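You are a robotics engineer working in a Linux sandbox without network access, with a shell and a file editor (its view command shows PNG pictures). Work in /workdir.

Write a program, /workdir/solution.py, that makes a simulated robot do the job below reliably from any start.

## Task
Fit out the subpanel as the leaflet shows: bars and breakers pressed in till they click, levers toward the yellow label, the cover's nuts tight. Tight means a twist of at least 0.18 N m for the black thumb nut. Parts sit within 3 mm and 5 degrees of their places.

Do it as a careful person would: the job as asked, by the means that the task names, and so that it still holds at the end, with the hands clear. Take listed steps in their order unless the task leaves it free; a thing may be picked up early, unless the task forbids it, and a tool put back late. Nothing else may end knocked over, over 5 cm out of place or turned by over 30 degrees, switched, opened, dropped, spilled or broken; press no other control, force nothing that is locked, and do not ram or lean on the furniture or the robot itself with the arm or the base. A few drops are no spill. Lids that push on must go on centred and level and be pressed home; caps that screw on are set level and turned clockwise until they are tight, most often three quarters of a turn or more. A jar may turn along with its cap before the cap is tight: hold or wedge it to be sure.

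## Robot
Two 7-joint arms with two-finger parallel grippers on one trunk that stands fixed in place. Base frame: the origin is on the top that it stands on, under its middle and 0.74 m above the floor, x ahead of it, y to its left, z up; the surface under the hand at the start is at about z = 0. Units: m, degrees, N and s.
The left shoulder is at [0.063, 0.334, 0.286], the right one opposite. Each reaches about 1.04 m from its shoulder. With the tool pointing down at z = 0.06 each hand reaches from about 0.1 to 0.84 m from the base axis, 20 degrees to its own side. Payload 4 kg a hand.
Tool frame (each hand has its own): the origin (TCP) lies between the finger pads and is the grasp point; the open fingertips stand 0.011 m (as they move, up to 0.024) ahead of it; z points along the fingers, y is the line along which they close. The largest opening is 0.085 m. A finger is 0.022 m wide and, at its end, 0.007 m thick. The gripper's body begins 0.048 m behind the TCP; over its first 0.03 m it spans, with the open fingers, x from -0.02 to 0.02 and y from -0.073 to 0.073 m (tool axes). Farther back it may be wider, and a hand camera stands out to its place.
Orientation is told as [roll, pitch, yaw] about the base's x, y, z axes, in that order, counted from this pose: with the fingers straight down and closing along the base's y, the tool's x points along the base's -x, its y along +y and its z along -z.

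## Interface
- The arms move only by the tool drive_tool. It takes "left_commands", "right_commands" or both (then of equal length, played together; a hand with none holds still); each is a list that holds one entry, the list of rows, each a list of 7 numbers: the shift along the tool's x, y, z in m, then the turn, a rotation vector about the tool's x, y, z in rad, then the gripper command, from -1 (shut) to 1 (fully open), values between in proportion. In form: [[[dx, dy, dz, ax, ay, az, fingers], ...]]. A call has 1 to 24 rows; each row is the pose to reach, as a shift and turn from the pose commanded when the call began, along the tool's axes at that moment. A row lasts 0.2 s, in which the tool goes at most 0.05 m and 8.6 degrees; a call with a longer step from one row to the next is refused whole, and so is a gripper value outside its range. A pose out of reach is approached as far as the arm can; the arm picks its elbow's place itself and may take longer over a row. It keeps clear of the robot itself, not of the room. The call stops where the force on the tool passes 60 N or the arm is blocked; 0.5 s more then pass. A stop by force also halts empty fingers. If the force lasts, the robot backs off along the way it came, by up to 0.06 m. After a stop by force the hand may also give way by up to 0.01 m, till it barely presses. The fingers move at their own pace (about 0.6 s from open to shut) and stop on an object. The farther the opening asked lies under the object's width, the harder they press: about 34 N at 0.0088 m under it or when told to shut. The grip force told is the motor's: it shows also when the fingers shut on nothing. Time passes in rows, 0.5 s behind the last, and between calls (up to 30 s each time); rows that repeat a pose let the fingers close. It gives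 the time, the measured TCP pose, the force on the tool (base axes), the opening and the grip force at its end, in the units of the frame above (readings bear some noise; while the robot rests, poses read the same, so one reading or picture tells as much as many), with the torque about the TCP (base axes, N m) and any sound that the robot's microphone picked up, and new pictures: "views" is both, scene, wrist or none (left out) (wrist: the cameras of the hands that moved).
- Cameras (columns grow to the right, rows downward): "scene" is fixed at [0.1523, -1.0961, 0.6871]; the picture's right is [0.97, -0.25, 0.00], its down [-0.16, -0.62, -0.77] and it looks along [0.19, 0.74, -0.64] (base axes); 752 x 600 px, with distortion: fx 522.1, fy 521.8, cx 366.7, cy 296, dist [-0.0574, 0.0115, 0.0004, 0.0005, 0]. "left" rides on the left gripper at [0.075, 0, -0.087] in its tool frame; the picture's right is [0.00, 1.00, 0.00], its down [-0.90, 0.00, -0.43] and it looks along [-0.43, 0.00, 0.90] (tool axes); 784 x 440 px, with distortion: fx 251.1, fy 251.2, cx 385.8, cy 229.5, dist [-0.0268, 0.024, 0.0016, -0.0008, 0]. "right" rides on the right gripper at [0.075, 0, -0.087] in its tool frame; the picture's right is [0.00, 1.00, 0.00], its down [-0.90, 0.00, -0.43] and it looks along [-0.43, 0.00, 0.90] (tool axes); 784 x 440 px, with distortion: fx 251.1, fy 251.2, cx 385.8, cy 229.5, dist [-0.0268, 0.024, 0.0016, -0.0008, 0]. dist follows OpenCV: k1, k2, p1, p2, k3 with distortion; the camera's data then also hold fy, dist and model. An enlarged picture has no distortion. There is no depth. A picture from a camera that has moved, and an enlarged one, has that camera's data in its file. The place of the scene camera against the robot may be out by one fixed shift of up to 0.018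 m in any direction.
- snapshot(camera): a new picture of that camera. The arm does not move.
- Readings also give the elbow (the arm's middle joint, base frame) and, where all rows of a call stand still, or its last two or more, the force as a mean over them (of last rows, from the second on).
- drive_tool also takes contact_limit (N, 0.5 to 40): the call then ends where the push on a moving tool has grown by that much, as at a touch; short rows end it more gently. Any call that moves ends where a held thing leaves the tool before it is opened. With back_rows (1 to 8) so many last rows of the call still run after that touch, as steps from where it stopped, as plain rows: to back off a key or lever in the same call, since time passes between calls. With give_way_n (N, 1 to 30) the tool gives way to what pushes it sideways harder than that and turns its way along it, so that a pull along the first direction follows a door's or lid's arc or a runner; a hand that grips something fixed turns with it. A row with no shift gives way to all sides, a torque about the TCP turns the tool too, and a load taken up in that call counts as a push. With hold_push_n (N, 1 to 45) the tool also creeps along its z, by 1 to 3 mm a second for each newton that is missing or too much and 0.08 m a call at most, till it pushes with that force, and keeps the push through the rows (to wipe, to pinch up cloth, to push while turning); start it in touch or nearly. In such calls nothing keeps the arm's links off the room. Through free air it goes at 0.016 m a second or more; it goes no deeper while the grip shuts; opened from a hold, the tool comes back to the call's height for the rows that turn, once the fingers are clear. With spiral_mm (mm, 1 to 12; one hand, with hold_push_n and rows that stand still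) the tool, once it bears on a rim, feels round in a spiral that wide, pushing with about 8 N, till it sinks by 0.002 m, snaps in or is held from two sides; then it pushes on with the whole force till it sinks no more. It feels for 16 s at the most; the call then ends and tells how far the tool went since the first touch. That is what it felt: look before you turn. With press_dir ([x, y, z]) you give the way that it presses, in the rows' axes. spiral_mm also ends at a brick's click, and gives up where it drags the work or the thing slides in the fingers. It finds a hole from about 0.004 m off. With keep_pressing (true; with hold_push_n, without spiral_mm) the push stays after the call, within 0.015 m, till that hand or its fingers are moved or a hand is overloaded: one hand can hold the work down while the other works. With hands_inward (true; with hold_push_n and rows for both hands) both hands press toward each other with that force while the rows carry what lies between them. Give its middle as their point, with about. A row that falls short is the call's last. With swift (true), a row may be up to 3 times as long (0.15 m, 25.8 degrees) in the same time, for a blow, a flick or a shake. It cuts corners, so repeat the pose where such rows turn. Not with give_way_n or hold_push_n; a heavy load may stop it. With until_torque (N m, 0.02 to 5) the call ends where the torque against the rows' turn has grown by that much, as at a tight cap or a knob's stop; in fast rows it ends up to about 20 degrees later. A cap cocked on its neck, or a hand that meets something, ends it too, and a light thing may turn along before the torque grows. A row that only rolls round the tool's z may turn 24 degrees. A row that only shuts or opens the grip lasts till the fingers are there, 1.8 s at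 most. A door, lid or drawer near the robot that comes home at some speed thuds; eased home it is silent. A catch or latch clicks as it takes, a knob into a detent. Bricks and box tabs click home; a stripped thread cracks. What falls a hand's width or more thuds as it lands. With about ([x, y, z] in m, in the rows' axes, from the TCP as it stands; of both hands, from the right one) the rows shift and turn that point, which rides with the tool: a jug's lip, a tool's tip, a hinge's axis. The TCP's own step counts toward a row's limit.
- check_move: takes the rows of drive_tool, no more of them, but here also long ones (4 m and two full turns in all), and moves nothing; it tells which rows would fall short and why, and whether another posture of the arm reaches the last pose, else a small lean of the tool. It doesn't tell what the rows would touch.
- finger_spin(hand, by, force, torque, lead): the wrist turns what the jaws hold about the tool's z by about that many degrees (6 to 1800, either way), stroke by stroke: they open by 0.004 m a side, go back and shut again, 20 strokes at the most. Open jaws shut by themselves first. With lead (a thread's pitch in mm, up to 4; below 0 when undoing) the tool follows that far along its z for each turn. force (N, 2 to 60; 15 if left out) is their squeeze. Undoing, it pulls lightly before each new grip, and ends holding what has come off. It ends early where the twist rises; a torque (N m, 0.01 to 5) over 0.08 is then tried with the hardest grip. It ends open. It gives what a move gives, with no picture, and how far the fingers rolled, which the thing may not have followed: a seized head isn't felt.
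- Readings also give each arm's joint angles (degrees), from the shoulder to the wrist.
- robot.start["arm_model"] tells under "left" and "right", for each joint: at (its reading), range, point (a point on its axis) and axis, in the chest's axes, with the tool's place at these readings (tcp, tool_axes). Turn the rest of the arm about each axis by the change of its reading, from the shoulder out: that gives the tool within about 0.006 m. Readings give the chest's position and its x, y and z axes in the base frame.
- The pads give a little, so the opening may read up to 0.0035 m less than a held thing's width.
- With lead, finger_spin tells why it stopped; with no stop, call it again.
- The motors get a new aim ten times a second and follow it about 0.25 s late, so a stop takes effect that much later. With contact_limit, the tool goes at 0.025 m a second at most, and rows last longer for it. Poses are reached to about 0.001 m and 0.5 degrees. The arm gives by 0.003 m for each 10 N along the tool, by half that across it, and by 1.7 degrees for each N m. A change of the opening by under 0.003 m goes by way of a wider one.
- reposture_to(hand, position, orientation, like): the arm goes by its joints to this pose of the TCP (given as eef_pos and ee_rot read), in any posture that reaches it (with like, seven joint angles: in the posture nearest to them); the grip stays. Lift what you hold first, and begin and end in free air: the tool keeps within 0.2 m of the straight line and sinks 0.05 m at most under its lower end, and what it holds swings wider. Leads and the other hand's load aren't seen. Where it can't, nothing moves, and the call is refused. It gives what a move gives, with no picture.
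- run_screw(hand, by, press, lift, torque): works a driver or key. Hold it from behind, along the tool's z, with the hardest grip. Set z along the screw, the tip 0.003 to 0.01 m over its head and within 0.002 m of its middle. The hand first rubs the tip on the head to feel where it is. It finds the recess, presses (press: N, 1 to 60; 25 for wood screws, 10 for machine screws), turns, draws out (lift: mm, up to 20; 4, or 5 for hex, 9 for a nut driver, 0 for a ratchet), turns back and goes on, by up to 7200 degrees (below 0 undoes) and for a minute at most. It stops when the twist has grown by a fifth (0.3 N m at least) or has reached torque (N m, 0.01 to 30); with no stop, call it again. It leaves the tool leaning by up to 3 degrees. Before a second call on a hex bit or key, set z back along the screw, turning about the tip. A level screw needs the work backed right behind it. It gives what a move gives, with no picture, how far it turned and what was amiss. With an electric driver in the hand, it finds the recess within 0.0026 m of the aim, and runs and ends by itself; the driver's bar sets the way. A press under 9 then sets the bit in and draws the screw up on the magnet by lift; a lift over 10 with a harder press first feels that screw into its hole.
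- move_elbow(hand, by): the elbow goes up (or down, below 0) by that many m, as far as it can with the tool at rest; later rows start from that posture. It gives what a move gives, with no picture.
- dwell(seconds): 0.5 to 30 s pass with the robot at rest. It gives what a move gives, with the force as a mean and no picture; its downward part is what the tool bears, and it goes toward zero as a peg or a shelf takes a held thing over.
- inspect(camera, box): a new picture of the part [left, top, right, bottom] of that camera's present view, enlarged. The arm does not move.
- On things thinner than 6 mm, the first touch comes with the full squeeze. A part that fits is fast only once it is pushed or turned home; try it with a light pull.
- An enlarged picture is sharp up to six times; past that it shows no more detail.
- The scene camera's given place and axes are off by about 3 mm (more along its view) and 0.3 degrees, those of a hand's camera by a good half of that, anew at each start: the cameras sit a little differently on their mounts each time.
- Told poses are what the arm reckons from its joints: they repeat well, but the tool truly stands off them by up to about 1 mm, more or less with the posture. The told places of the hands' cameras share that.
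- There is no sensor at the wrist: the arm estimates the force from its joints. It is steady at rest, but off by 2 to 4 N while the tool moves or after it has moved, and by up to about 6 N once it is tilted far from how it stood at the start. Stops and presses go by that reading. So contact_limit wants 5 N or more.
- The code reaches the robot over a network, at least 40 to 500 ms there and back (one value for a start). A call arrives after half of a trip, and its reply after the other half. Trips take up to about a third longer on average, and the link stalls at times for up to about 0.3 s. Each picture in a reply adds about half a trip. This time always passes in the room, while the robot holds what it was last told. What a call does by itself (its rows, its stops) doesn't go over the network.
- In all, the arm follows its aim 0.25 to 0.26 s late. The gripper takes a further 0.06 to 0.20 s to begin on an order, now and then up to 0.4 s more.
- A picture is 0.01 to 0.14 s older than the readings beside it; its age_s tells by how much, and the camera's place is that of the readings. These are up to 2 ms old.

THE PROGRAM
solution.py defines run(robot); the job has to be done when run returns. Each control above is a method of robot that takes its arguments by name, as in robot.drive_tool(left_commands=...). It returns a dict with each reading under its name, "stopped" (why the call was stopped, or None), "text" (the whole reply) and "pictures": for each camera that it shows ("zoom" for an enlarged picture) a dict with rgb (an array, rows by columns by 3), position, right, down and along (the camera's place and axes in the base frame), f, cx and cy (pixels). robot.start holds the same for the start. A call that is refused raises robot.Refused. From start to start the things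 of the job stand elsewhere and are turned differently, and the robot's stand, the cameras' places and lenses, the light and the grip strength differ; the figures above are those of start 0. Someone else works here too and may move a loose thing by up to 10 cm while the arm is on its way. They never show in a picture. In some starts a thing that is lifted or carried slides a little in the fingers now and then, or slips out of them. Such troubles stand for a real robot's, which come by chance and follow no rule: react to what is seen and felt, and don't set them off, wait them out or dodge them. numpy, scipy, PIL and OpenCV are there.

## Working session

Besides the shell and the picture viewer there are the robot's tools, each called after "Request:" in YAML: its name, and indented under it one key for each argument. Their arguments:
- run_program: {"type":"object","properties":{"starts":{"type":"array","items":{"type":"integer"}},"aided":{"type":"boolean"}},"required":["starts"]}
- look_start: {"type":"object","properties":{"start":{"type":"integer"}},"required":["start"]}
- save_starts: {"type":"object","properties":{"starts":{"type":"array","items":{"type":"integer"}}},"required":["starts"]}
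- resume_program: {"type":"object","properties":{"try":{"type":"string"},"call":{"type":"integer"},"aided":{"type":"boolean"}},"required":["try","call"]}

Start 0 reads:
time_s: 0.0
left_eef_pos: [0.4594, 0.0101, 0.3604]
left_ee_rot: [0.0, 0.0, 0.0]
left_force: [0.0, 0.0, 0.0]
left_ft_torque: [0.0, 0.0, 0.0]
left_gripper_width: 0.0853
left_finger_force: 0.1
left_joint angles: [39.2, 28.0, 1.3, 59.7, -0.6, 92.3, 141.9]
left_elbow: [0.2169, 0.2088, 0.657]
right_eef_pos: [0.4033, -0.4799, 0.3266]
right_ee_rot: [0.1, 0.0, 0.0]
right_force: [0.0, 0.0, 0.0]
right_ft_torque: [0.0, 0.0, 0.0]
right_gripper_width: 0.0853
right_finger_force: 0.0
right_joint angles: [15.0, 10.9, 47.5, 93.9, -8.2, 78.9, -146.4]
right_elbow: [0.1429, -0.315, 0.6979]
chest position: [-0.0001, 0.0001, 0.2859]
chest axes: [[1.0, 0.0, 0.0], [0.0, 1.0, 0.0], [0.0, 0.0, 1.0]]
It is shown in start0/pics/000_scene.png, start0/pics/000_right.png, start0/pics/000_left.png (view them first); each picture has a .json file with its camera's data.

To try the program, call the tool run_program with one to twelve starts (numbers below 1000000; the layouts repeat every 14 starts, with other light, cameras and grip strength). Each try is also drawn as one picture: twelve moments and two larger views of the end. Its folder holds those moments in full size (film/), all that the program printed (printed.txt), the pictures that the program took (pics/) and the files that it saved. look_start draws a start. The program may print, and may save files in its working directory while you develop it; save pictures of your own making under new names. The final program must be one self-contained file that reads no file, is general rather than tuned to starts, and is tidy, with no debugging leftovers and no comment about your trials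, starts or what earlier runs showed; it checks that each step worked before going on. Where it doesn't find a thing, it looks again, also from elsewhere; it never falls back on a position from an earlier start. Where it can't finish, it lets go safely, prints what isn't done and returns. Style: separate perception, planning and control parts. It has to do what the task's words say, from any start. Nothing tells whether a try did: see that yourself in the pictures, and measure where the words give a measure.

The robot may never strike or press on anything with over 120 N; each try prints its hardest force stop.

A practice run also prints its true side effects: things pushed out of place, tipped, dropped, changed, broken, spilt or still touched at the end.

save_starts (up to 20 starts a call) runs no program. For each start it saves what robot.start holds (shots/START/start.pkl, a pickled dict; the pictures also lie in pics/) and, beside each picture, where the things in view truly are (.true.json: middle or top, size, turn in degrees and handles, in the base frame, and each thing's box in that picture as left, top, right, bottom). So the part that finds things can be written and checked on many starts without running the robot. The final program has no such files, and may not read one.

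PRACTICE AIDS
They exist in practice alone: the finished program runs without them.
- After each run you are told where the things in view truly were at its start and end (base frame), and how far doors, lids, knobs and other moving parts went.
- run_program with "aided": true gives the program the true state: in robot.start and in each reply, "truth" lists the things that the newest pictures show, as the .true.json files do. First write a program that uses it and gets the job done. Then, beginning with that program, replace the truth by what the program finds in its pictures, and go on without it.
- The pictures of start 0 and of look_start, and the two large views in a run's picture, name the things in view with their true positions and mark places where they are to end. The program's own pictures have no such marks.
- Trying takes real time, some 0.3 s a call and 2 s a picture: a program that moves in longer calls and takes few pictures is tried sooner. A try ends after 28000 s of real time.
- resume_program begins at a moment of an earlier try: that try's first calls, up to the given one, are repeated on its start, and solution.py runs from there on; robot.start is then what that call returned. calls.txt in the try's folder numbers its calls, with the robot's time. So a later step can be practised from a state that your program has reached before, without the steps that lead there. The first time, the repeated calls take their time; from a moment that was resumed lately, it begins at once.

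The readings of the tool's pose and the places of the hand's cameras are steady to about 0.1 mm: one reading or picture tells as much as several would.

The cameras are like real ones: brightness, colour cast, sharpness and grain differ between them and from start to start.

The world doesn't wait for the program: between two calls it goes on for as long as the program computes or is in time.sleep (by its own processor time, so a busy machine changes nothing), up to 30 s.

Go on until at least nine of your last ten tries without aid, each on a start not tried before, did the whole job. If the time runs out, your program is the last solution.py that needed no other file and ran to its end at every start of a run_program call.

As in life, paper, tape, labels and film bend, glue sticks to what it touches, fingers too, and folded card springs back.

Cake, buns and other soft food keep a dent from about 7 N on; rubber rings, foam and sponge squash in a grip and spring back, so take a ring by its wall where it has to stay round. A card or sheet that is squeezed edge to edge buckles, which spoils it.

```bash
cd /workdir; ls -laR . | head -50; for f in start0/pics/*.json; do echo $f; cat $f; echo; done; nproc; free -g; python3 -V
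```

```text
.:
total 16
drwxr-xr-x  4 agent agent 4096 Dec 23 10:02 .
drwxr-xr-x 22 root  root  4096 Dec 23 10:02 ..
drwxr-xr-x  2 agent agent 4096 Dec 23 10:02 pics
drwxr-xr-x  3 agent agent 4096 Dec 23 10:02 start0

./pics:
total 8
drwxr-xr-x 2 agent agent 4096 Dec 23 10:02 .
drwxr-xr-x 4 agent agent 4096 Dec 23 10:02 ..

./start0:
total 12
drwxr-xr-x 3 agent agent 4096 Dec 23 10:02 .
drwxr-xr-x 4 agent agent 4096 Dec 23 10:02 ..
drwxr-xr-x 2 agent agent 4096 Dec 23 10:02 pics

./start0/pics:
total 1600
drwxr-xr-x 2 agent agent   4096 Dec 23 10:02 .
drwxr-xr-x 3 agent agent   4096 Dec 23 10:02 ..
-rw-r--r-- 1 agent agent    274 Jan  1  1970 000_left.json
-rw-r--r-- 1 agent agent 498604 Jan  1  1970 000_left.png
-rw-r--r-- 1 agent agent    271 Jan  1  1970 000_right.json
-rw-r--r-- 1 agent agent 503424 Jan  1  1970 000_right.png
-rw-r--r-- 1 agent agent    274 Jan  1  1970 000_scene.json
-rw-r--r-- 1 agent agent 614327 Jan  1  1970 000_scene.png
start0/pics/000_left.json
{"position": [0.3843, 0.0097, 0.4482], "right": [0.0009, 1.0, 0.0001], "down": [0.9031, -0.0009, 0.4294], "along": [0.4294, -0.0003, -0.9031], "f": 251.1, "cx": 385.8, "cy": 229.5, "fy": 251.2, "dist": [-0.0268, 0.024, 0.0016, -0.0008, 0], "model": "radial", "age_s": 0.039}
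start0/pics/000_right.json
{"position": [0.3282, -0.4804, 0.4134], "right": [0.0007, 1.0, 0.0016], "down": [0.9033, -0.0013, 0.429], "along": [0.429, 0.0012, -0.9033], "f": 251.1, "cx": 385.8, "cy": 229.5, "fy": 251.2, "dist": [-0.0268, 0.024, 0.0016, -0.0008, 0], "model": "radial", "age_s": 0.02}
start0/pics/000_scene.json
{"position": [0.1523, -1.0961, 0.6871], "right": [0.9691, -0.2468, 0.0], "down": [-0.158, -0.6202, -0.7684], "along": [0.1896, 0.7446, -0.64], "f": 522.1, "cx": 366.7, "cy": 296.0, "fy": 521.8, "dist": [-0.0574, 0.0115, 0.0004, 0.0005, 0], "model": "radial", "age_s": 0.043}
2
               total        used        free      shared  buff/cache   available
Mem:               3           0           3           0           0           3
Swap:              0           0           0
Python 3.13.15
```

View /workdir/start0/pics/000_scene.png

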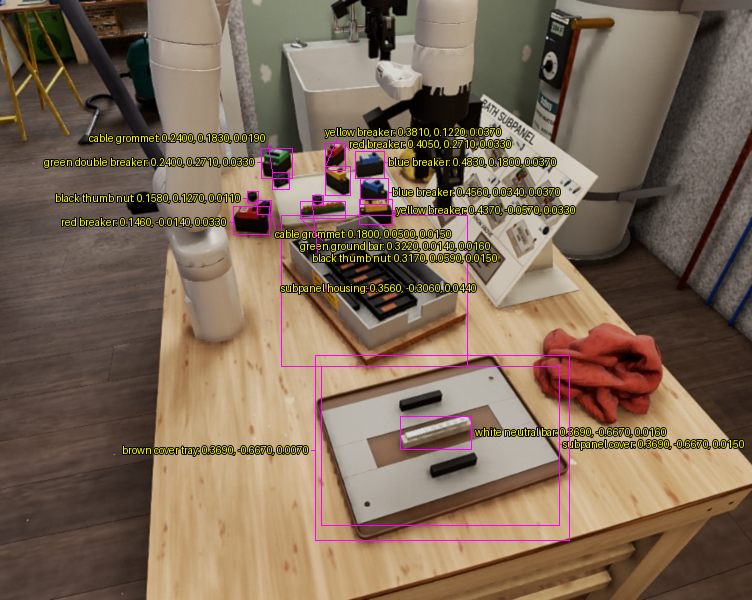

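View /workdir/start0/pics/000_left.png

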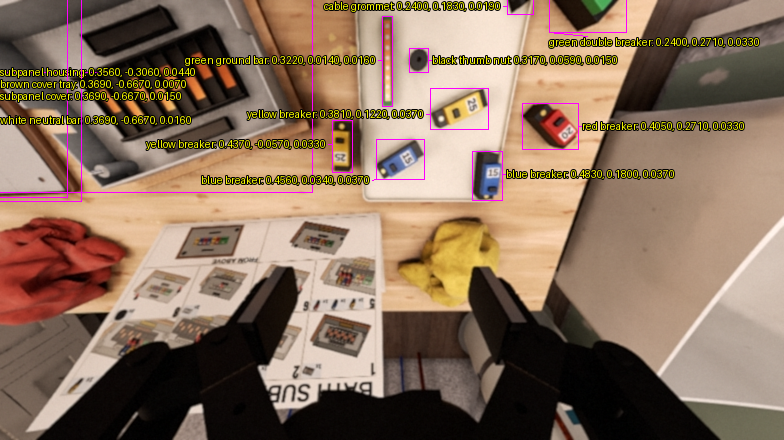

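View /workdir/start0/pics/000_right.png

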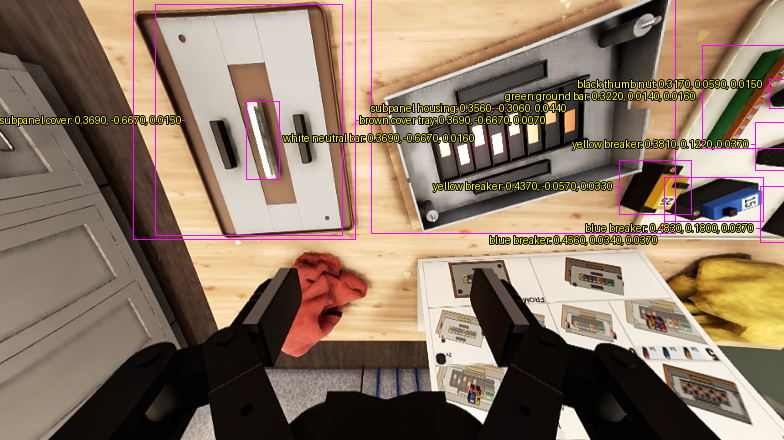

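Request:
save_starts:
  starts: [0,1,2,3,4,5,6,7,8,9,10,11,12,13]

```text
shots/0: start.pkl, pics/000_scene.true.json, pics/000_right.true.json, pics/000_left.true.json
shots/1: start.pkl, pics/000_scene.true.json, pics/000_right.true.json, pics/000_left.true.json
shots/2: start.pkl, pics/000_scene.true.json, pics/000_right.true.json, pics/000_left.true.json
shots/3: start.pkl, pics/000_scene.true.json, pics/000_right.true.json, pics/000_left.true.json
shots/4: start.pkl, pics/000_scene.true.json, pics/000_right.true.json, pics/000_left.true.json
shots/5: start.pkl, pics/000_scene.true.json, pics/000_right.true.json, pics/000_left.true.json
shots/6: start.pkl, pics/000_scene.true.json, pics/000_right.true.json, pics/000_left.true.json
shots/7: start.pkl, pics/000_scene.true.json, pics/000_right.true.json, pics/000_left.true.json
shots/8: start.pkl, pics/000_scene.true.json, pics/000_right.true.json, pics/000_left.true.json
shots/9: start.pkl, pics/000_scene.true.json, pics/000_right.true.json, pics/000_left.true.json
shots/10: start.pkl, pics/000_scene.true.json, pics/000_right.true.json, pics/000_left.true.json
shots/11: start.pkl, pics/000_scene.true.json, pics/000_right.true.json, pics/000_left.true.json
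shots/12: start.pkl, pics/000_scene.true.json, pics/000_right.true.json, pics/000_left.true.json
shots/13: start.pkl, pics/000_scene.true.json, pics/000_right.true.json, pics/000_left.true.json
```

```bash
cd /workdir; ls -R shots/0; cat shots/0/pics/000_scene.true.json; python3 -c "
import pickle
d=pickle.load(open('shots/0/start.pkl','rb'))
for k,v in d.items():
    if k=='pictures':
        for c,p in v.items(): print(c,{a:(b.shape if a=='rgb' else b) for a,b in p.items()})
    else: print(k,repr(v))
"; pip list 2>/dev/null
```

```text
shots/0:
pics
start.pkl

shots/0/pics:
000_left.json
000_left.png
000_left.true.json
000_right.json
000_right.png
000_right.true.json
000_scene.json
000_scene.png
000_scene.true.json
{"time_s": 0.0, "things": [{"name": "subpanel housing", "centre": [0.356, -0.306, 0.044], "size": [0.34, 0.224, 0.087], "yaw": -72.0, "tilt": 0, "foot_top_z": [0.0, 0.087], "box": [281, 215, 467, 366]}, {"name": "cable grommet", "centre": [0.24, 0.183, 0.019], "size": [0.015, 0.04, 0.03], "yaw": 121.0, "tilt": 0, "foot_top_z": [0.004, 0.035], "box": [272, 172, 289, 189]}, {"name": "cable grommet", "centre": [0.18, 0.05, 0.015], "size": [0.015, 0.04, 0.03], "yaw": -41.0, "tilt": 0, "foot_top_z": [0.0, 0.031], "box": [257, 200, 271, 214]}, {"name": "subpanel cover", "centre": [0.369, -0.667, 0.015], "size": [0.31, 0.194, 0.021], "yaw": 4.0, "tilt": 0, "foot_top_z": [0.004, 0.025], "box": [321, 366, 559, 525]}, {"name": "green double breaker", "centre": [0.24, 0.271, 0.033], "size": [0.05, 0.075, 0.065], "yaw": -37.0, "tilt": 0, "foot_top_z": [0.0, 0.065], "box": [261, 148, 292, 178]}, {"name": "red breaker", "centre": [0.405, 0.271, 0.033], "size": [0.025, 0.075, 0.065], "yaw": -38.0, "tilt": 0, "foot_top_z": [0.0, 0.065], "box": [325, 143, 345, 170]}, {"name":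 "yellow breaker", "centre": [0.381, 0.122, 0.037], "size": [0.025, 0.075, 0.065], "yaw": 26.0, "tilt": 0, "foot_top_z": [0.004, 0.069], "box": [325, 166, 350, 195]}, {"name": "blue breaker", "centre": [0.483, 0.18, 0.037], "size": [0.025, 0.075, 0.065], "yaw": 93.0, "tilt": 0, "foot_top_z": [0.004, 0.069], "box": [355, 151, 384, 178]}, {"name": "red breaker", "centre": [0.146, -0.014, 0.033], "size": [0.025, 0.075, 0.065], "yaw": 68.0, "tilt": 0, "foot_top_z": [0.0, 0.065], "box": [233, 206, 269, 234]}, {"name": "blue breaker", "centre": [0.456, 0.034, 0.037], "size": [0.025, 0.075, 0.065], "yaw": 32.0, "tilt": 0, "foot_top_z": [0.004, 0.069], "box": [360, 178, 388, 204]}, {"name": "yellow breaker", "centre": [0.437, -0.057, 0.033], "size": [0.025, 0.075, 0.065], "yaw": -94.0, "tilt": 0, "foot_top_z": [0.0, 0.065], "box": [359, 199, 392, 224]}, {"name": "white neutral bar", "centre": [0.369, -0.667, 0.016], "size": [0.11, 0.014, 0.024], "yaw": 4.0, "tilt": 0, "foot_top_z": [0.004, 0.028], "box": [400, 416, 471, 449]}, {"name": "green ground bar", "centre": [0.322, 0.014, 0.016], "size": [0.11, 0.014, 0.024], "yaw": 1.0, "tilt": 0, "foot_top_z": [0.004, 0.028], "box": [300, 201, 345, 218]}, {"name": "black thumb nut", "centre": [0.158, 0.127, 0.011], "size": [0.027, 0.026, 0.021], "yaw": 18.0, "tilt": 0, "foot_top_z": [0.0, 0.021], "box": [247, 191, 258, 202]}, {"name": "black thumb nut", "centre": [0.317, 0.059, 0.015], "size": [0.027, 0.026, 0.021], "yaw": 120.0, "tilt": 0, "foot_top_z": [0.004, 0.025], "box": [312, 195, 323, 205]}, {"name": "brown cover tray", "centre": [0.369, -0.667, 0.007], "size": [0.24, 0.32, 0.013], "yaw": -86.0, "tilt": 0, "foot_top_z": [0.0, 0.013], "box": [315, 355, 569, 540]}]}stopped None
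text 'time_s: 0.0\nleft_eef_pos: [0.4594, 0.0101, 0.3604]\nleft_ee_rot: [0.0, 0.0, 0.0]\nleft_force: [0.0, 0.0, 0.0]\nleft_ft_torque: [0.0, 0.0, 0.0]\nleft_gripper_width: 0.0853\nleft_finger_force: 0.1\nleft_joint angles: [39.2, 28.0, 1.3, 59.7, -0.6, 92.3, 141.9]\nleft_elbow: [0.2169, 0.2088, 0.657]\nright_eef_pos: [0.4033, -0.4799, 0.3266]\nright_ee_rot: [0.1, 0.0, 0.0]\nright_force: [0.0, 0.0, 0.0]\nright_ft_torque: [0.0, 0.0, 0.0]\nright_gripper_width: 0.0853\nright_finger_force: 0.0\nright_joint angles: [15.0, 10.9, 47.5, 93.9, -8.2, 78.9, -146.4]\nright_elbow: [0.1429, -0.315, 0.6979]\nchest position: [-0.0001, 0.0001, 0.2859]\nchest axes: [[1.0, 0.0, 0.0], [0.0, 1.0, 0.0], [0.0, 0.0, 1.0]]'
time_s 0.0
left_eef_pos [0.4594, 0.0101, 0.3604]
left_ee_rot [0.0, 0.0, 0.0]
left_force [0.0, 0.0, 0.0]
left_ft_torque [0.0, 0.0, 0.0]
left_gripper_width 0.0853
left_finger_force 0.1
left_joint angles [39.2, 28.0, 1.3, 59.7, -0.6, 92.3, 141.9]
left_elbow [0.2169, 0.2088, 0.657]
right_eef_pos [0.4033, -0.4799, 0.3266]
right_ee_rot [0.1, 0.0, 0.0]
right_force [0.0, 0.0, 0.0]
right_ft_torque [0.0, 0.0, 0.0]
right_gripper_width 0.0853
right_finger_force 0.0
right_joint angles [15.0, 10.9, 47.5, 93.9, -8.2, 78.9, -146.4]
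right_elbow [0.1429, -0.315, 0.6979]
chest position [-0.0001, 0.0001, 0.2859]
chest axes [[1.0, 0.0, 0.0], [0.0, 1.0, 0.0], [0.0, 0.0, 1.0]]
scene {'position': array([ 0.1523, -1.0961,  0.6871]), 'right': array([ 0.9691, -0.2468,  0.    ]), 'down': array([-0.158 , -0.6202, -0.7684]), 'along': array([ 0.1896,  0.7446, -0.64  ]), 'f': 522.1, 'cx': 366.7, 'cy': 296.0, 'fy': 521.8, 'dist': array([-0.0574,  0.0115,  0.0004,  0.0005,  0.    ]), 'model': 'radial', 'age_s': 0.043, 'rgb': (600, 752, 3)}
right {'position': array([ 0.3282, -0.4804,  0.4134]), 'right': array([7.0e-04, 1.0e+00, 1.6e-03]), 'down': array([ 0.9033, -0.0013,  0.429 ]), 'along': array([ 0.429 ,  0.0012, -0.9033]), 'f': 251.1, 'cx': 385.8, 'cy': 229.5, 'fy': 251.2, 'dist': array([-0.0268,  0.024 ,  0.0016, -0.0008,  0.    ]), 'model': 'radial', 'age_s': 0.02, 'rgb': (440, 784, 3)}
left {'position': array([0.3843, 0.0097, 0.4482]), 'right': array([9.e-04, 1.e+00, 1.e-04]), 'down': array([ 9.031e-01, -9.000e-04,  4.294e-01]), 'along': array([ 4.294e-01, -3.000e-04, -9.031e-01]), 'f': 251.1, 'cx': 385.8, 'cy': 229.5, 'fy': 251.2, 'dist': array([-0.0268,  0.024 ,  0.0016, -0.0008,  0.    ]), 'model': 'radial', 'age_s': 0.039, 'rgb': (440, 784, 3)}
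arm_model {'left': {'at': [39.2, 27.99, 1.27, 59.69, -0.61, 92.32, 141.92], 'range': [[-175.0, 175.0], [-126.0, 126.0], [-175.0, 175.0], [2.0, 145.0], [-175.0, 175.0], [-117.0, 117.0], [-175.0, 175.0]], 'point': [[0.06, 0.33, -0.1283], [0.0634, 0.3342, 0.0], [0.1439, 0.2767, 0.1858], [0.2165, 0.2093, 0.3715], [0.3765, 0.0757, 0.3799], [0.4597, 0.0103, 0.3842], [0.4595, 0.0101, 0.2167]], 'axis': [[0.0, 0.0, -1.0], [0.6321, 0.7749, 0.0], [0.3637, -0.2967, 0.883], [0.6167, 0.7871, 0.0104], [0.7862, -0.6166, 0.0405], [0.6171, 0.7869, -0.0002], [-0.0001, -0.0002, -1.0]], 'slides': [False, False, False, False, False, False, False], 'tcp': [0.4595, 0.0101, 0.0747], 'tool_axes': [[-1.0, 0.0005, 0.0001], [0.0005, 1.0, -0.0002], [-0.0001, -0.0002, -1.0]]}, 'right': {'at': [15.0, 10.87, 47.53, 93.94, -8.22, 78.86, -146.4], 'range': [[-175.0, 175.0], [-126.0, 126.0], [-175.0, 175.0], [2.0, 145.0], [-175.0, 175.0], [-117.0, 117.0], [-175.0, 175.0]], 'point': [[0.06, -0.33, -0.1283], [0.0614, -0.3352, 0.0], [0.1014, -0.3311, 0.2066], [0.143, -0.3155, 0.4124], [0.3167, -0.4233, 0.3709], [0.4033, -0.4806, 0.3503], [0.4033, -0.4802, 0.1829]], 'axis': [[0.0, 0.0, 1.0], [-0.2589, 0.9659, 0.0], [-0.1822, -0.0488, -0.9821], [0.5249, 0.8397, -0.1391], [-0.8169, 0.5429, 0.1945], [0.5537, 0.8327, 0.0012], [0.0004, -0.0017, 1.0]], 'slides': [False, False, False, False, False, False, False], 'tcp': [0.4033, -0.48, 0.0408], 'tool_axes': [[-1.0, 0.0003, 0.0004], [0.0003, 1.0, 0.0017], [-0.0004, 0.0017, -1.0]]}}
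```

```bash
cd /workdir; python3 -c "
import numpy, scipy, cv2, PIL
print(numpy.__version__, scipy.__version__, cv2.__version__, PIL.__version__)
import importlib
for m in ['matplotlib','torch','sklearn','skimage','numba','mujoco']:
    try: importlib.import_module(m); print(m,'ok')
    except Exception as e: print(m,'no')
"; which gcc g++ cc
python3 -c "
import cv2, numpy as np
for g,rng in enumerate([range(0,4),range(4,8),range(8,12),range(12,14)]):
    ims=[cv2.imread(f'shots/{i}/pics/000_scene.png') for i in rng]
    print([i.shape for i in ims])
    ims=[cv2.resize(i,(752,600)) for i in ims]
    while len(ims)<4: ims.append(np.zeros_like(ims[0]))
    cv2.imwrite(f'/tmp/scenes{g}.png',np.vstack([np.hstack(ims[:2]),np.hstack(ims[2:])]))
"
python3 -c "
import json,pickle
for i in range(14):
    d=pickle.load(open(f'/workdir/shots/{i}/start.pkl','rb'))
    print('==',i,d['left_eef_pos'],d['left_ee_rot'],d['right_eef_pos'],d['right_ee_rot'],d['chest position'],d['pictures']['scene']['position'],d['pictures']['scene']['f'],d['pictures']['left']['f'],d['pictures']['left']['rgb'].shape)
    seen={}
    for c in ['scene','left','right']:
        for t in json.load(open(f'/workdir/shots/{i}/pics/000_{c}.true.json'))['things']:
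            seen[(t['name'],tuple(t['centre']))]=t
    for k,t in sorted(seen.items()): print('  ',t['name'],t['centre'],t['size'],t['yaw'],t['tilt'] or '')
" > /tmp/all.txt; head -100 /tmp/all.txt
```

```text
2.3.5 1.16.1 4.12.0 12.3.0
matplotlib no
torch no
sklearn no
skimage no
numba no
mujoco ok
[(600, 752, 3), (600, 752, 3), (600, 752, 3), (600, 752, 3)]
[(600, 752, 3), (600, 752, 3), (600, 752, 3), (600, 752, 3)]
[(600, 752, 3), (600, 752, 3), (600, 752, 3), (600, 752, 3)]
[(600, 752, 3), (600, 752, 3)]
== 0 [0.4594, 0.0101, 0.3604] [0.0, 0.0, 0.0] [0.4033, -0.4799, 0.3266] [0.1, 0.0, 0.0] [-0.0001, 0.0001, 0.2859] [ 0.1523 -1.0961  0.6871] 522.1 251.1 (440, 784, 3)
   black thumb nut [0.158, 0.127, 0.011] [0.027, 0.026, 0.021] 18.0 
   black thumb nut [0.317, 0.059, 0.015] [0.027, 0.026, 0.021] 120.0 
   blue breaker [0.456, 0.034, 0.037] [0.025, 0.075, 0.065] 32.0 
   blue breaker [0.483, 0.18, 0.037] [0.025, 0.075, 0.065] 93.0 
   brown cover tray [0.369, -0.667, 0.007] [0.24, 0.32, 0.013] -86.0 
   cable grommet [0.18, 0.05, 0.015] [0.015, 0.04, 0.03] -41.0 
   cable grommet [0.24, 0.183, 0.019] [0.015, 0.04, 0.03] 121.0 
   green double breaker [0.24, 0.271, 0.033] [0.05, 0.075, 0.065] -37.0 
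   green ground bar [0.322, 0.014, 0.016] [0.11, 0.014, 0.024] 1.0 
   red breaker [0.146, -0.014, 0.033] [0.025, 0.075, 0.065] 68.0 
   red breaker [0.405, 0.271, 0.033] [0.025, 0.075, 0.065] -38.0 
   subpanel cover [0.369, -0.667, 0.015] [0.31, 0.194, 0.021] 4.0 
   subpanel housing [0.356, -0.306, 0.044] [0.34, 0.224, 0.087] -72.0 
   white neutral bar [0.369, -0.667, 0.016] [0.11, 0.014, 0.024] 4.0 
   yellow breaker [0.381, 0.122, 0.037] [0.025, 0.075, 0.065] 26.0 
   yellow breaker [0.437, -0.057, 0.033] [0.025, 0.075, 0.065] -94.0 
== 1 [0.3922, 0.4892, 0.355] [0.0, -0.1, -0.1] [0.3711, 0.0617, 0.3154] [0.0, 0.0, -0.1] [0.0, 0.0, 0.2856] [-0.2621  0.78    1.2475] 766.6 251.1 (440, 784, 3)
   black thumb nut [0.267, 0.688, 0.011] [0.027, 0.026, 0.021] -15.0 
   black thumb nut [0.536, 0.424, 0.015] [0.027, 0.026, 0.021] -47.0 8
   blue breaker [0.224, 0.308, 0.033] [0.025, 0.075, 0.065] -53.0 
   blue breaker [0.498, 0.553, 0.037] [0.025, 0.075, 0.065] -97.0 
   cable grommet [0.378, 0.476, 0.019] [0.015, 0.04, 0.03] -155.0 
   cable grommet [0.474, 0.293, 0.015] [0.015, 0.04, 0.03] 34.0 
   cream breaker tray [0.387, 0.483, 0.007] [0.24, 0.32, 0.013] -89.0 
   green double breaker [0.335, 0.294, 0.033] [0.05, 0.075, 0.065] -64.0 
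   green ground bar [0.194, 0.583, 0.012] [0.11, 0.014, 0.024] -67.0 
   red breaker [0.361, 0.66, 0.033] [0.025, 0.075, 0.065] 175.0 
   red breaker [0.467, 0.672, 0.033] [0.025, 0.075, 0.065] -89.0 
   subpanel cover [0.365, -0.26, 0.015] [0.31, 0.194, 0.021] -8.0 
   subpanel housing [0.363, 0.107, 0.044] [0.34, 0.224, 0.087] -7.0 
   white neutral bar [0.365, -0.26, 0.016] [0.11, 0.014, 0.024] -8.0 
   yellow breaker [0.486, 0.511, 0.037] [0.025, 0.075, 0.065] -89.0 
   yellow breaker [0.533, 0.293, 0.033] [0.025, 0.075, 0.065] -176.0 
== 2 [0.2088, 0.7815, 0.2935] [0.1, 0.0, -0.1] [0.3755, 0.0143, 0.3024] [0.0, 0.0, -0.1] [0.0001, 0.0001, 0.2859] [-0.0644  0.9641  0.7821] 603.3 251.1 (440, 784, 3)
   black thumb nut [0.39, 0.413, 0.015] [0.027, 0.026, 0.021] 160.0 
   black thumb nut [0.395, 0.334, 0.013] [0.027, 0.026, 0.021] -16.0 90
   blue breaker [0.176, 0.541, 0.033] [0.025, 0.075, 0.065] 47.0 
   blue breaker [0.475, 0.412, 0.037] [0.025, 0.075, 0.065] -90.0 
   cable grommet [0.16, 0.658, 0.015] [0.015, 0.04, 0.03] -124.0 
   cable grommet [0.341, 0.514, 0.019] [0.015, 0.04, 0.03] 43.0 
   green double breaker [0.152, 0.417, 0.033] [0.05, 0.075, 0.065] 169.0 
   green ground bar [0.297, 0.49, 0.016] [0.11, 0.014, 0.024] -90.0 
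   red breaker [0.246, 0.683, 0.033] [0.025, 0.075, 0.065] -5.0 
   red breaker [0.342, 0.424, 0.037] [0.025, 0.075, 0.065] -177.0 
   subpanel cover [0.387, -0.262, 0.015] [0.31, 0.194, 0.021] 6.0 
   subpanel housing [0.347, 0.179, 0.044] [0.34, 0.224, 0.087] -170.0 
   subpanel leaflet [0.674, 0.197, 0.133] [0.42, 0.193, 0.265] -86.0 
   white neutral bar [0.443, -0.014, 0.012] [0.11, 0.014, 0.024] 159.0 
   yellow breaker [0.456, 0.56, 0.037] [0.025, 0.075, 0.065] -121.0 
   yellow breaker [0.475, 0.464, 0.037] [0.025, 0.075, 0.065] -90.0 
== 3 [0.0647, 0.8013, 0.2894] [0.0, 0.0, 0.1] [0.37, 0.0687, 0.3304] [0.1, 0.0, 0.0] [0.0002, -0.0, 0.2858] [-0.2371  0.8296  0.8792] 589.3 251.1 (440, 784, 3)
   black thumb nut [0.153, 0.413, 0.011] [0.027, 0.026, 0.021] 159.0 
   black thumb nut [0.189, 0.609, 0.015] [0.027, 0.026, 0.021] 88.0 
   blue breaker [0.096, 0.521, 0.033] [0.025, 0.075, 0.065] 68.0 
   blue breaker [0.333, 0.555, 0.037] [0.025, 0.075, 0.065] 176.0 
   cable grommet [0.043, 0.603, 0.015] [0.015, 0.04, 0.03] -112.0 
   cable grommet [0.126, 0.213, 0.015] [0.015, 0.04, 0.03] 173.0 
   green double breaker [0.33, 0.478, 0.037] [0.05, 0.075, 0.065] -90.0 
   green ground bar [0.206, 0.703, 0.012] [0.11, 0.014, 0.024] 143.0 
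   red breaker [0.239, 0.47, 0.037] [0.025, 0.075, 0.065] 37.0 
   red breaker [0.4, 0.749, 0.033] [0.025, 0.075, 0.065] 8.0 
   subpanel cover [0.287, -0.211, 0.015] [0.31, 0.194, 0.021] 2.0 
   subpanel housing [0.346, 0.22, 0.044] [0.34, 0.224, 0.087] -91.0 
   subpanel leaflet [0.59, 0.168, 0.133] [0.42, 0.193, 0.265] -89.0 
   white neutral bar [0.189, -0.015, 0.012] [0.11, 0.014, 0.024] 160.0 
   yellow breaker [0.328, 0.735, 0.033] [0.025, 0.075, 0.065] 75.0 
   yellow breaker [0.425, 0.514, 0.037] [0.025, 0.075, 0.065] -90.0 
== 4 [0.4582, -0.0366, 0.3604] [0.0, 0.0, 0.0] [0.4256, -0.5396, 0.2827] [0.0, 0.0, 0.0] [-0.0001, -0.0, 0.2857] [-0.2596 -0.8956  1.2383] 756.1 251.1 (440, 784, 3)
   black thumb nut [0.178, 0.124, 0.015] [0.027, 0.026, 0.021] -86.0 7
   black thumb nut [0.487, -0.021, 0.011] [0.027, 0.026, 0.021] -38.0 
   blue breaker [0.116, 0.108, 0.033] [0.025, 0.075, 0.065] 172.0 
   blue breaker [0.451, 0.082, 0.037] [0.025, 0.075, 0.065] 35.0 
   brown cover tray [0.294, -0.594, 0.007] [0.24, 0.32, 0.013] -81.0 
   cable grommet [0.088, 0.218, 0.015] [0.015, 0.04, 0.03] 24.0 
   cable grommet [0.219, 0.214, 0.019] [0.015, 0.04, 0.03] -42.0 
   green double breaker [0.265, 0.335, 0.033] [0.05, 0.075, 0.065] -176.0 
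   green ground bar [0.307, 0.045, 0.016] [0.11, 0.014, 0.024] 180.0 
   red breaker [0.3, 0.133, 0.037] [0.025, 0.075, 0.065] 29.0 
   red breaker [0.348, 0.315, 0.033] [0.025, 0.075, 0.065] 72.0 
   subpanel cover [0.294, -0.594, 0.015] [0.31, 0.194, 0.021] 9.0 
   subpanel housing [0.297, -0.243, 0.044] [0.34, 0.224, 0.087] 178.0 
   white neutral bar [0.269, -0.397, 0.012] [0.11, 0.014, 0.024] -170.0 
   yellow breaker [0.113, -0.047, 0.033] [0.025, 0.075, 0.065] 32.0 
   yellow breaker [0.425, 0.217, 0.037] [0.025, 0.075, 0.065] -59.0 
== 5 [0.4557, 0.5533, 0.2559] [-0.2, 0.0, 0.0] [0.3762, 0.0096, 0.2952] [0.0, 0.0, -0.1] [0.0003, 0.0, 0.2859] [-0.1168  0.805   0.9148] 532.5 251.1 (440, 784, 3)
   black thumb nut [0.128, 0.68, 0.011] [0.027, 0.026, 0.021] 132.0 
   black thumb nut [0.43, 0.611, 0.015] [0.027, 0.026, 0.021] -141.0 
   blue breaker [0.101, 0.513, 0.033] [0.025, 0.075, 0.065] 177.0 
   blue breaker [0.547, 0.49, 0.033] [0.025, 0.075, 0.065] 23.0 
   cable grommet [0.105, 0.418, 0.015] [0.015, 0.04, 0.03] 146.0 
   cream breaker tray [0.325, 0.54, 0.007] [0.24, 0.32, 0.013] -90.0 
   green double breaker [0.33, 0.478, 0.037] [0.05, 0.075, 0.065] -90.0 
   green ground bar [0.247, 0.54, 0.016] [0.11, 0.014, 0.024] -90.0 
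   red breaker [0.312, 0.543, 0.037] [0.025, 0.075, 0.065] 86.0 
   red breaker [0.322, 0.724, 0.033] [0.025, 0.075, 0.065] 122.0 
   subpanel cover [0.287, -0.226, 0.015] [0.31, 0.194, 0.021] -3.0 
   subpanel housing [0.368, 0.219, 0.044] [0.34, 0.224, 0.087] -82.0 
   white neutral bar [0.183, -0.028, 0.012] [0.11, 0.014, 0.024] 14.0 
   yellow breaker [0.425, 0.566, 0.037] [0.025, 0.075, 0.065] -90.0 which: no gcc in (/usr/local/sbin:/usr/local/bin:/usr/sbin:/usr/bin:/sbin:/bin)
which: no g++ in (/usr/local/sbin:/usr/local/bin:/usr/sbin:/usr/bin:/sbin:/bin)
which: no cc in (/usr/local/sbin:/usr/local/bin:/usr/sbin:/usr/bin:/sbin:/bin)
Traceback (most recent call last):
  File "<string>", line 10, in <module>
    for k,t in sorted(seen.items()): print('  ',t['name'],t['centre'],t['size'],t['yaw'],t['tilt'] or '')
                                                                      ~^^^^^^^^
KeyError: 'size'
```

View /tmp/scenes0.png

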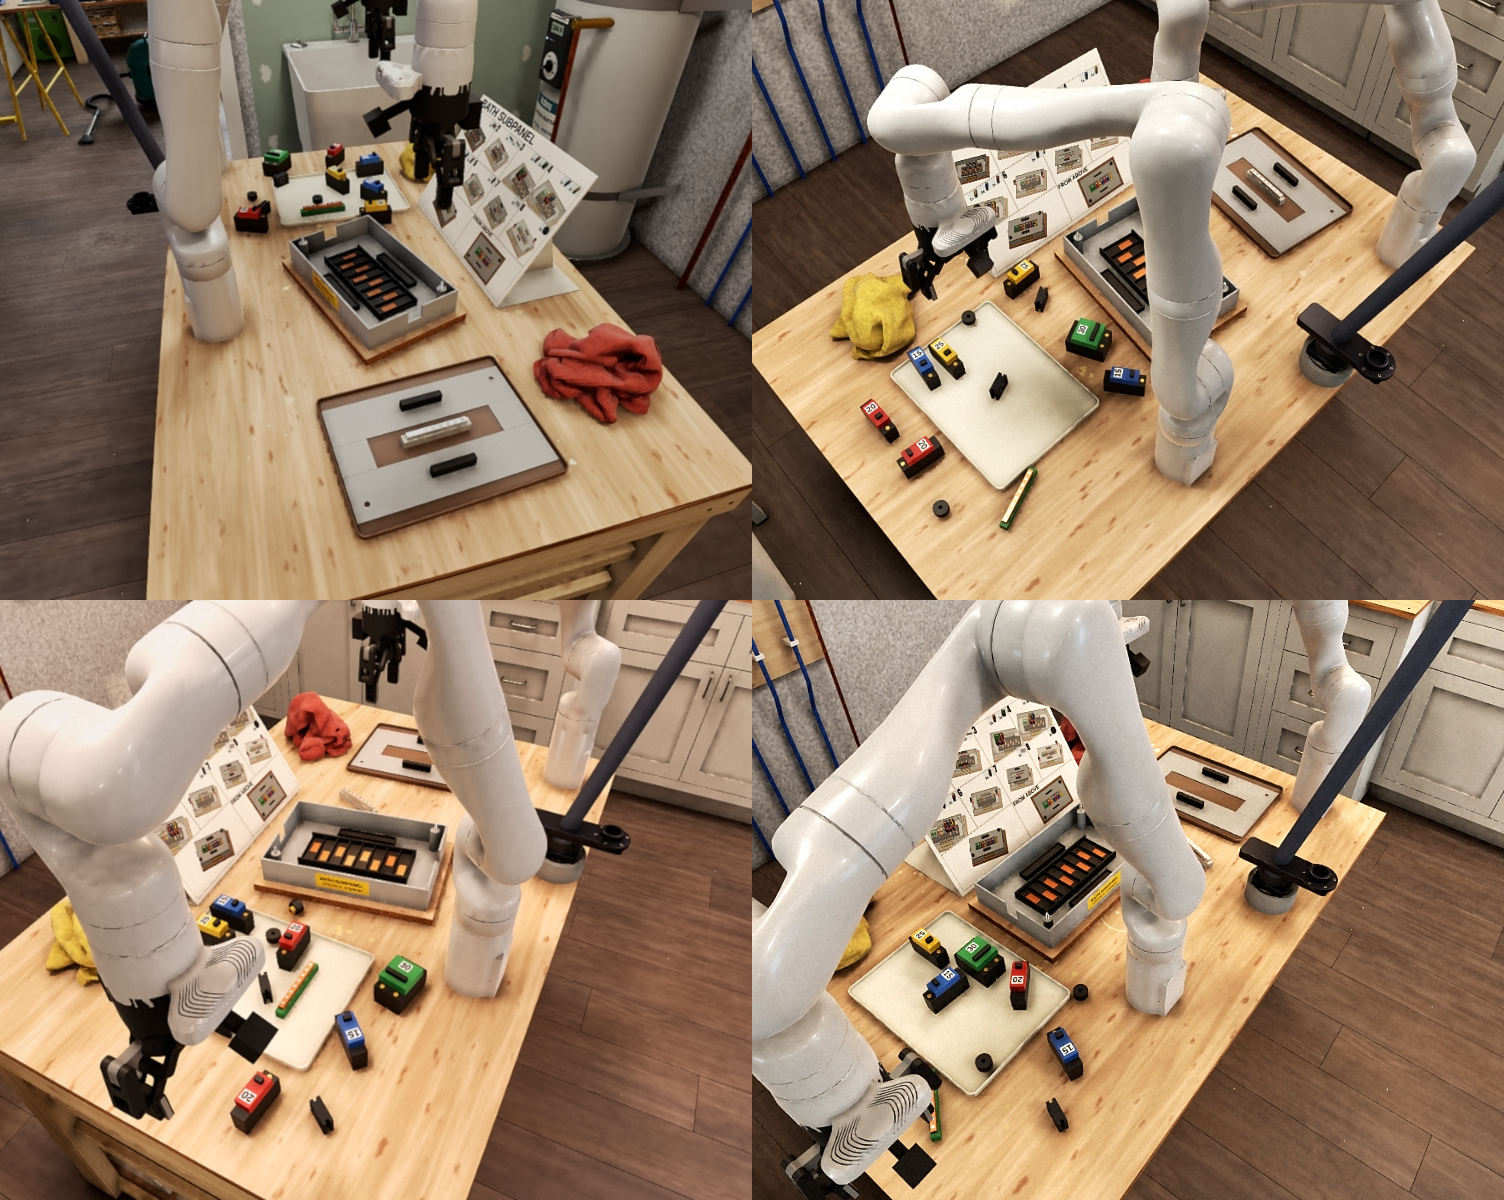

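```bash
cd /workdir; python3 -c "
import json,pickle
for i in range(5,14):
    d=pickle.load(open(f'/workdir/shots/{i}/start.pkl','rb'))
    print('==',i,d['left_eef_pos'],d['left_ee_rot'],d['right_eef_pos'],d['right_ee_rot'],d['pictures']['scene']['position'],d['pictures']['scene']['f'],d['pictures']['left']['f'])
    seen={}
    for c in ['scene','left','right']:
        for t in json.load(open(f'/workdir/shots/{i}/pics/000_{c}.true.json'))['things']:
            seen[(t['name'],str(t.get('centre')))]=t
    for k,t in sorted(seen.items()):
        if 'size' in t: print('  ',t['name'],t['centre'],t['yaw'],t['tilt'] or '', [x for x in t if x not in ('name','centre','size','yaw','tilt','foot_top_z','box')] or '')
        else: print(t)
"
```

```text
== 5 [0.4557, 0.5533, 0.2559] [-0.2, 0.0, 0.0] [0.3762, 0.0096, 0.2952] [0.0, 0.0, -0.1] [-0.1168  0.805   0.9148] 532.5 251.1
   black thumb nut [0.128, 0.68, 0.011] 132.0  
   black thumb nut [0.43, 0.611, 0.015] -141.0  
   blue breaker [0.101, 0.513, 0.033] 177.0  
   blue breaker [0.547, 0.49, 0.033] 23.0  
   cable grommet [0.105, 0.418, 0.015] 146.0  
   cream breaker tray [0.325, 0.54, 0.007] -90.0  
   green double breaker [0.33, 0.478, 0.037] -90.0  
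   green ground bar [0.247, 0.54, 0.016] -90.0  
   red breaker [0.312, 0.543, 0.037] 86.0  
   red breaker [0.322, 0.724, 0.033] 122.0  
   subpanel cover [0.287, -0.226, 0.015] -3.0  
   subpanel housing [0.368, 0.219, 0.044] -82.0  
   white neutral bar [0.183, -0.028, 0.012] 14.0  
   yellow breaker [0.425, 0.566, 0.037] -90.0  
   yellow breaker [0.431, 0.482, 0.037] -121.0  
{'name': 'yellow t-shirt', 'centre': [0.61, 0.601, 0.034], 'corners': [[0.636, 0.487, 0.006], [0.709, 0.605, 0.002], [0.635, 0.692, 0.019], [0.519, 0.626, 0.052]], 'top_z': 0.114, 'own_corners': [[0.632, 0.631, 0.001], [0.622, 0.573, 0.001], [0.642, 0.506, 0.001], [0.567, 0.651, 0.001]], 'lies_open': 0.17, 'neck': [0.606, 0.566, 0.06], 'box': [640, 254, 849, 363]}
== 6 [0.5086, 0.5303, 0.2824] [0.0, 0.0, 0.0] [0.3749, 0.0279, 0.2965] [0.0, -0.1, 0.1] [0.1212 0.8585 0.9378] 537.0 251.1
   black thumb nut [0.203, 0.215, 0.011] -22.0  
   black thumb nut [0.23, 0.333, 0.011] -176.0  
   blue breaker [0.237, 0.687, 0.033] -160.0  
   blue breaker [0.475, 0.412, 0.037] -90.0  
   cable grommet [0.258, 0.075, 0.015] -116.0  
   cable grommet [0.482, 0.674, 0.015] -144.0  
   green double breaker [0.38, 0.428, 0.037] -90.0  
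   green ground bar [0.165, 0.371, 0.012] 80.0  
   red breaker [0.304, 0.455, 0.037] 179.0  
   red breaker [0.475, 0.568, 0.037] -90.0  
   subpanel cover [0.338, -0.271, 0.015] 11.0  
   subpanel housing [0.43, 0.174, 0.044] -85.0  
   white neutral bar [0.455, -0.056, 0.012] 156.0  
   yellow breaker [0.419, 0.678, 0.033] 180.0  
   yellow breaker [0.475, 0.464, 0.037] -90.0  
{'name': 'yellow t-shirt', 'centre': [0.66, 0.551, 0.034], 'corners': [[0.686, 0.437, 0.006], [0.759, 0.554, 0.002], [0.685, 0.642, 0.019], [0.569, 0.576, 0.052]], 'top_z': 0.114, 'own_corners': [[0.682, 0.58, 0.001], [0.672, 0.523, 0.001], [0.692, 0.456, 0.001], [0.617, 0.601, 0.001]], 'lies_open': 0.17, 'neck': [0.656, 0.516, 0.06], 'box': [587, 276, 771, 373]}
== 7 [0.2101, 0.7814, 0.2898] [0.0, 0.0, 0.0] [0.3712, 0.0631, 0.3436] [0.1, 0.0, -0.1] [-0.1397  1.1092  0.4826] 659.3 251.1
   black thumb nut [0.137, 0.441, 0.011] -26.0  
   black thumb nut [0.24, 0.448, 0.016] -134.0 51 
   blue breaker [0.406, 0.536, 0.037] 5.0  
   blue breaker [0.475, 0.412, 0.037] -90.0  
   cable grommet [0.157, 0.337, 0.015] 112.0  
   cable grommet [0.175, 0.592, 0.015] 19.0  
   green double breaker [0.142, 0.519, 0.033] 76.0  
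   green ground bar [0.335, 0.461, 0.016] -8.0  
   red breaker [0.277, 0.66, 0.033] 94.0  
   red breaker [0.439, 0.707, 0.033] -147.0  
   subpanel cover [0.323, -0.266, 0.015] -7.0  
   subpanel housing [0.328, 0.125, 0.044] -169.0  
   subpanel leaflet [0.659, 0.124, 0.133] -82.0  
   white neutral bar [0.445, -0.092, 0.012] -178.0  
   yellow breaker [0.288, 0.565, 0.037] 117.0  
   yellow breaker [0.466, 0.533, 0.037] 162.0  
== 8 [0.3654, 0.5095, 0.3551] [0.0, 0.0, 0.0] [0.3767, 0.0061, 0.3028] [0.1, 0.1, -0.2] [-0.0718  0.7512  0.9119] 617.6 251.1
   black thumb nut [0.099, 0.474, 0.011] -76.0  
   black thumb nut [0.313, 0.504, 0.015] -56.0  
   blue breaker [0.391, 0.552, 0.037] -87.0  
   blue breaker [0.493, 0.406, 0.037] -87.0  
   cable grommet [0.229, 0.645, 0.015] 60.0  
   cable grommet [0.28, 0.574, 0.019] 126.0  
   cream breaker tray [0.389, 0.48, 0.007] -87.0  
   green double breaker [0.397, 0.418, 0.037] -87.0  
   green ground bar [0.396, 0.673, 0.012] 153.0  
   red breaker [0.158, 0.365, 0.033] 123.0  
   red breaker [0.54, 0.296, 0.033] 6.0  
   subpanel cover [0.368, -0.228, 0.015] 10.0  
   subpanel housing [0.302, 0.15, 0.044] 0.0  
   white neutral bar [0.226, -0.014, 0.012] -149.0  
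   yellow breaker [0.49, 0.458, 0.037] -87.0  
   yellow breaker [0.491, 0.564, 0.037] -48.0  
== 9 [0.4066, 0.5051, 0.328] [0.0, 0.0, 0.0] [0.3709, 0.0641, 0.2902] [0.0, 0.1, -0.1] [-0.0158  0.9025  0.8558] 565.3 251.1
   black thumb nut [0.139, 0.328, 0.011] 54.0  
   black thumb nut [0.444, 0.659, 0.011] 71.0  
   blue breaker [0.176, 0.197, 0.033] 16.0  
   blue breaker [0.324, 0.561, 0.037] 161.0  
   cable grommet [0.235, 0.437, 0.019] -26.0  
   cable grommet [0.504, 0.659, 0.015] 67.0  
   cream breaker tray [0.375, 0.49, 0.007] -90.0  
   green double breaker [0.131, 0.48, 0.033] 55.0  
   green ground bar [0.37, 0.462, 0.016] 150.0  
   red breaker [0.108, 0.583, 0.033] -43.0  
   red breaker [0.475, 0.568, 0.037] -90.0  
   subpanel cover [0.352, -0.254, 0.015] 12.0  
   subpanel housing [0.392, 0.17, 0.044] -87.0  
   white neutral bar [0.489, -0.077, 0.012] -177.0  
   yellow breaker [0.361, 0.702, 0.033] -55.0  
   yellow breaker [0.462, 0.437, 0.037] -152.0  
== 10 [0.3754, 0.0264, 0.2804] [0.0, 0.0, 0.0] [0.4657, -0.4095, 0.328] [0.0, -0.1, 0.0] [ 0.0285 -0.0226  1.1168] 627.1 251.1
   black thumb nut [0.155, 0.088, 0.011] 174.0  
   black thumb nut [0.157, -0.167, 0.011] 3.0  
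   blue breaker [0.396, 0.303, 0.033] -73.0  
   blue breaker [0.493, 0.183, 0.037] -71.0  
   cable grommet [0.153, -0.013, 0.015] 28.0  
   cable grommet [0.186, -0.09, 0.015] -15.0  
   cream breaker tray [0.375, 0.09, 0.007] -90.0  
   green double breaker [0.38, 0.028, 0.037] -90.0  
   green ground bar [0.297, 0.09, 0.016] -90.0  
   red breaker [0.267, 0.291, 0.033] -136.0  
   red breaker [0.371, 0.14, 0.037] 133.0  
   subpanel cover [0.386, -0.621, 0.015] -3.0  
   subpanel housing [0.388, -0.296, 0.044] 94.0  
   white neutral bar [0.386, -0.621, 0.016] -3.0  
   yellow breaker [0.473, -0.072, 0.033] 93.0  
   yellow breaker [0.475, 0.116, 0.037] -90.0  
== 11 [0.207, 0.7814, 0.2808] [0.1, 0.0, -0.1] [0.4509, 0.0895, 0.3094] [0.1, 0.0, 0.0] [-0.5557  1.7137  0.5954] 766.6 251.1
   black thumb nut [0.149, 0.338, 0.011] 32.0  
   black thumb nut [0.186, 0.482, 0.011] -19.0  
   blue breaker [0.475, 0.412, 0.037] -90.0  
   blue breaker [0.492, 0.538, 0.037] 44.0  
   cable grommet [0.218, 0.643, 0.015] -29.0  
   cable grommet [0.295, 0.342, 0.015] -32.0  
   green double breaker [0.376, 0.708, 0.033] -179.0  
   green ground bar [0.338, 0.512, 0.016] 174.0  
   red breaker [0.175, 0.411, 0.033] 128.0  
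   red breaker [0.462, 0.71, 0.033] 51.0  
   subpanel cover [0.373, -0.264, 0.015] 9.0  
   subpanel housing [0.324, 0.161, 0.044] -6.0  
   subpanel leaflet [0.673, 0.124, 0.133] -86.0  
   white neutral bar [0.209, -0.064, 0.012] 164.0  
   yellow breaker [0.134, 0.669, 0.033] 143.0  
   yellow breaker [0.374, 0.429, 0.037] -104.0  
== 12 [0.422, 0.6227, 0.3387] [0.0, 0.0, 0.0] [0.3723, 0.0569, 0.2902] [0.1, 0.0, -0.1] [-0.0325  0.9982  0.7271] 670.3 251.1
   black thumb nut [0.039, 0.455, 0.011] -27.0  
   black thumb nut [0.305, 0.542, 0.015] 51.0  
   blue breaker [0.28, 0.438, 0.037] 158.0  
   blue breaker [0.482, 0.449, 0.037] 22.0  
   cable grommet [0.201, 0.198, 0.015] -122.0  
   cable grommet [0.206, 0.316, 0.015] -96.0  
   cream breaker tray [0.375, 0.49, 0.007] -90.0  
   green double breaker [0.38, 0.428, 0.037] -90.0  
   green ground bar [0.144, 0.452, 0.012] 144.0  
   red breaker [0.363, 0.663, 0.033] -119.0  
   red breaker [0.475, 0.568, 0.037] -90.0  
   subpanel cover [0.356, -0.253, 0.015] 3.0  
   subpanel housing [0.376, 0.178, 0.044] -92.0  
   white neutral bar [0.466, -0.062, 0.012] 152.0  
   yellow breaker [0.519, 0.672, 0.033] 19.0  
   yellow breaker [0.532, 0.294, 0.033] 175.0  
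== 13 [0.3533, 0.5179, 0.3433] [0.0, 0.0, 0.0] [0.3752, 0.0284, 0.3285] [0.0, 0.0, -0.1] [-0.0308  0.7891  0.8734] 604.6 251.1
   black thumb nut [0.341, 0.352, 0.015] -55.0  
   black thumb nut [0.501, 0.172, 0.011] 88.0  
   blue breaker [0.139, 0.254, 0.033] 8.0  
   blue breaker [0.527, 0.551, 0.033] -44.0  
   cable grommet [0.332, 0.451, 0.019] 174.0  
   cable grommet [0.438, 0.293, 0.019] -56.0  
   green double breaker [0.488, 0.088, 0.033] -5.0  
   green ground bar [0.157, 0.425, 0.012] -8.0  
   red breaker [0.27, 0.575, 0.033] -86.0  
   red breaker [0.459, 0.473, 0.037] -111.0  
   subpanel cover [0.338, -0.374, 0.015] 6.0  
   subpanel housing [0.241, -0.029, 0.044] -87.0  
   subpanel leaflet [0.649, 0.04, 0.133] -88.0  
   white neutral bar [0.338, -0.374, 0.016] 6.0  
   yellow breaker [0.412, 0.556, 0.033] -158.0  
   yellow breaker [0.44, 0.181, 0.033] 148.0  
```

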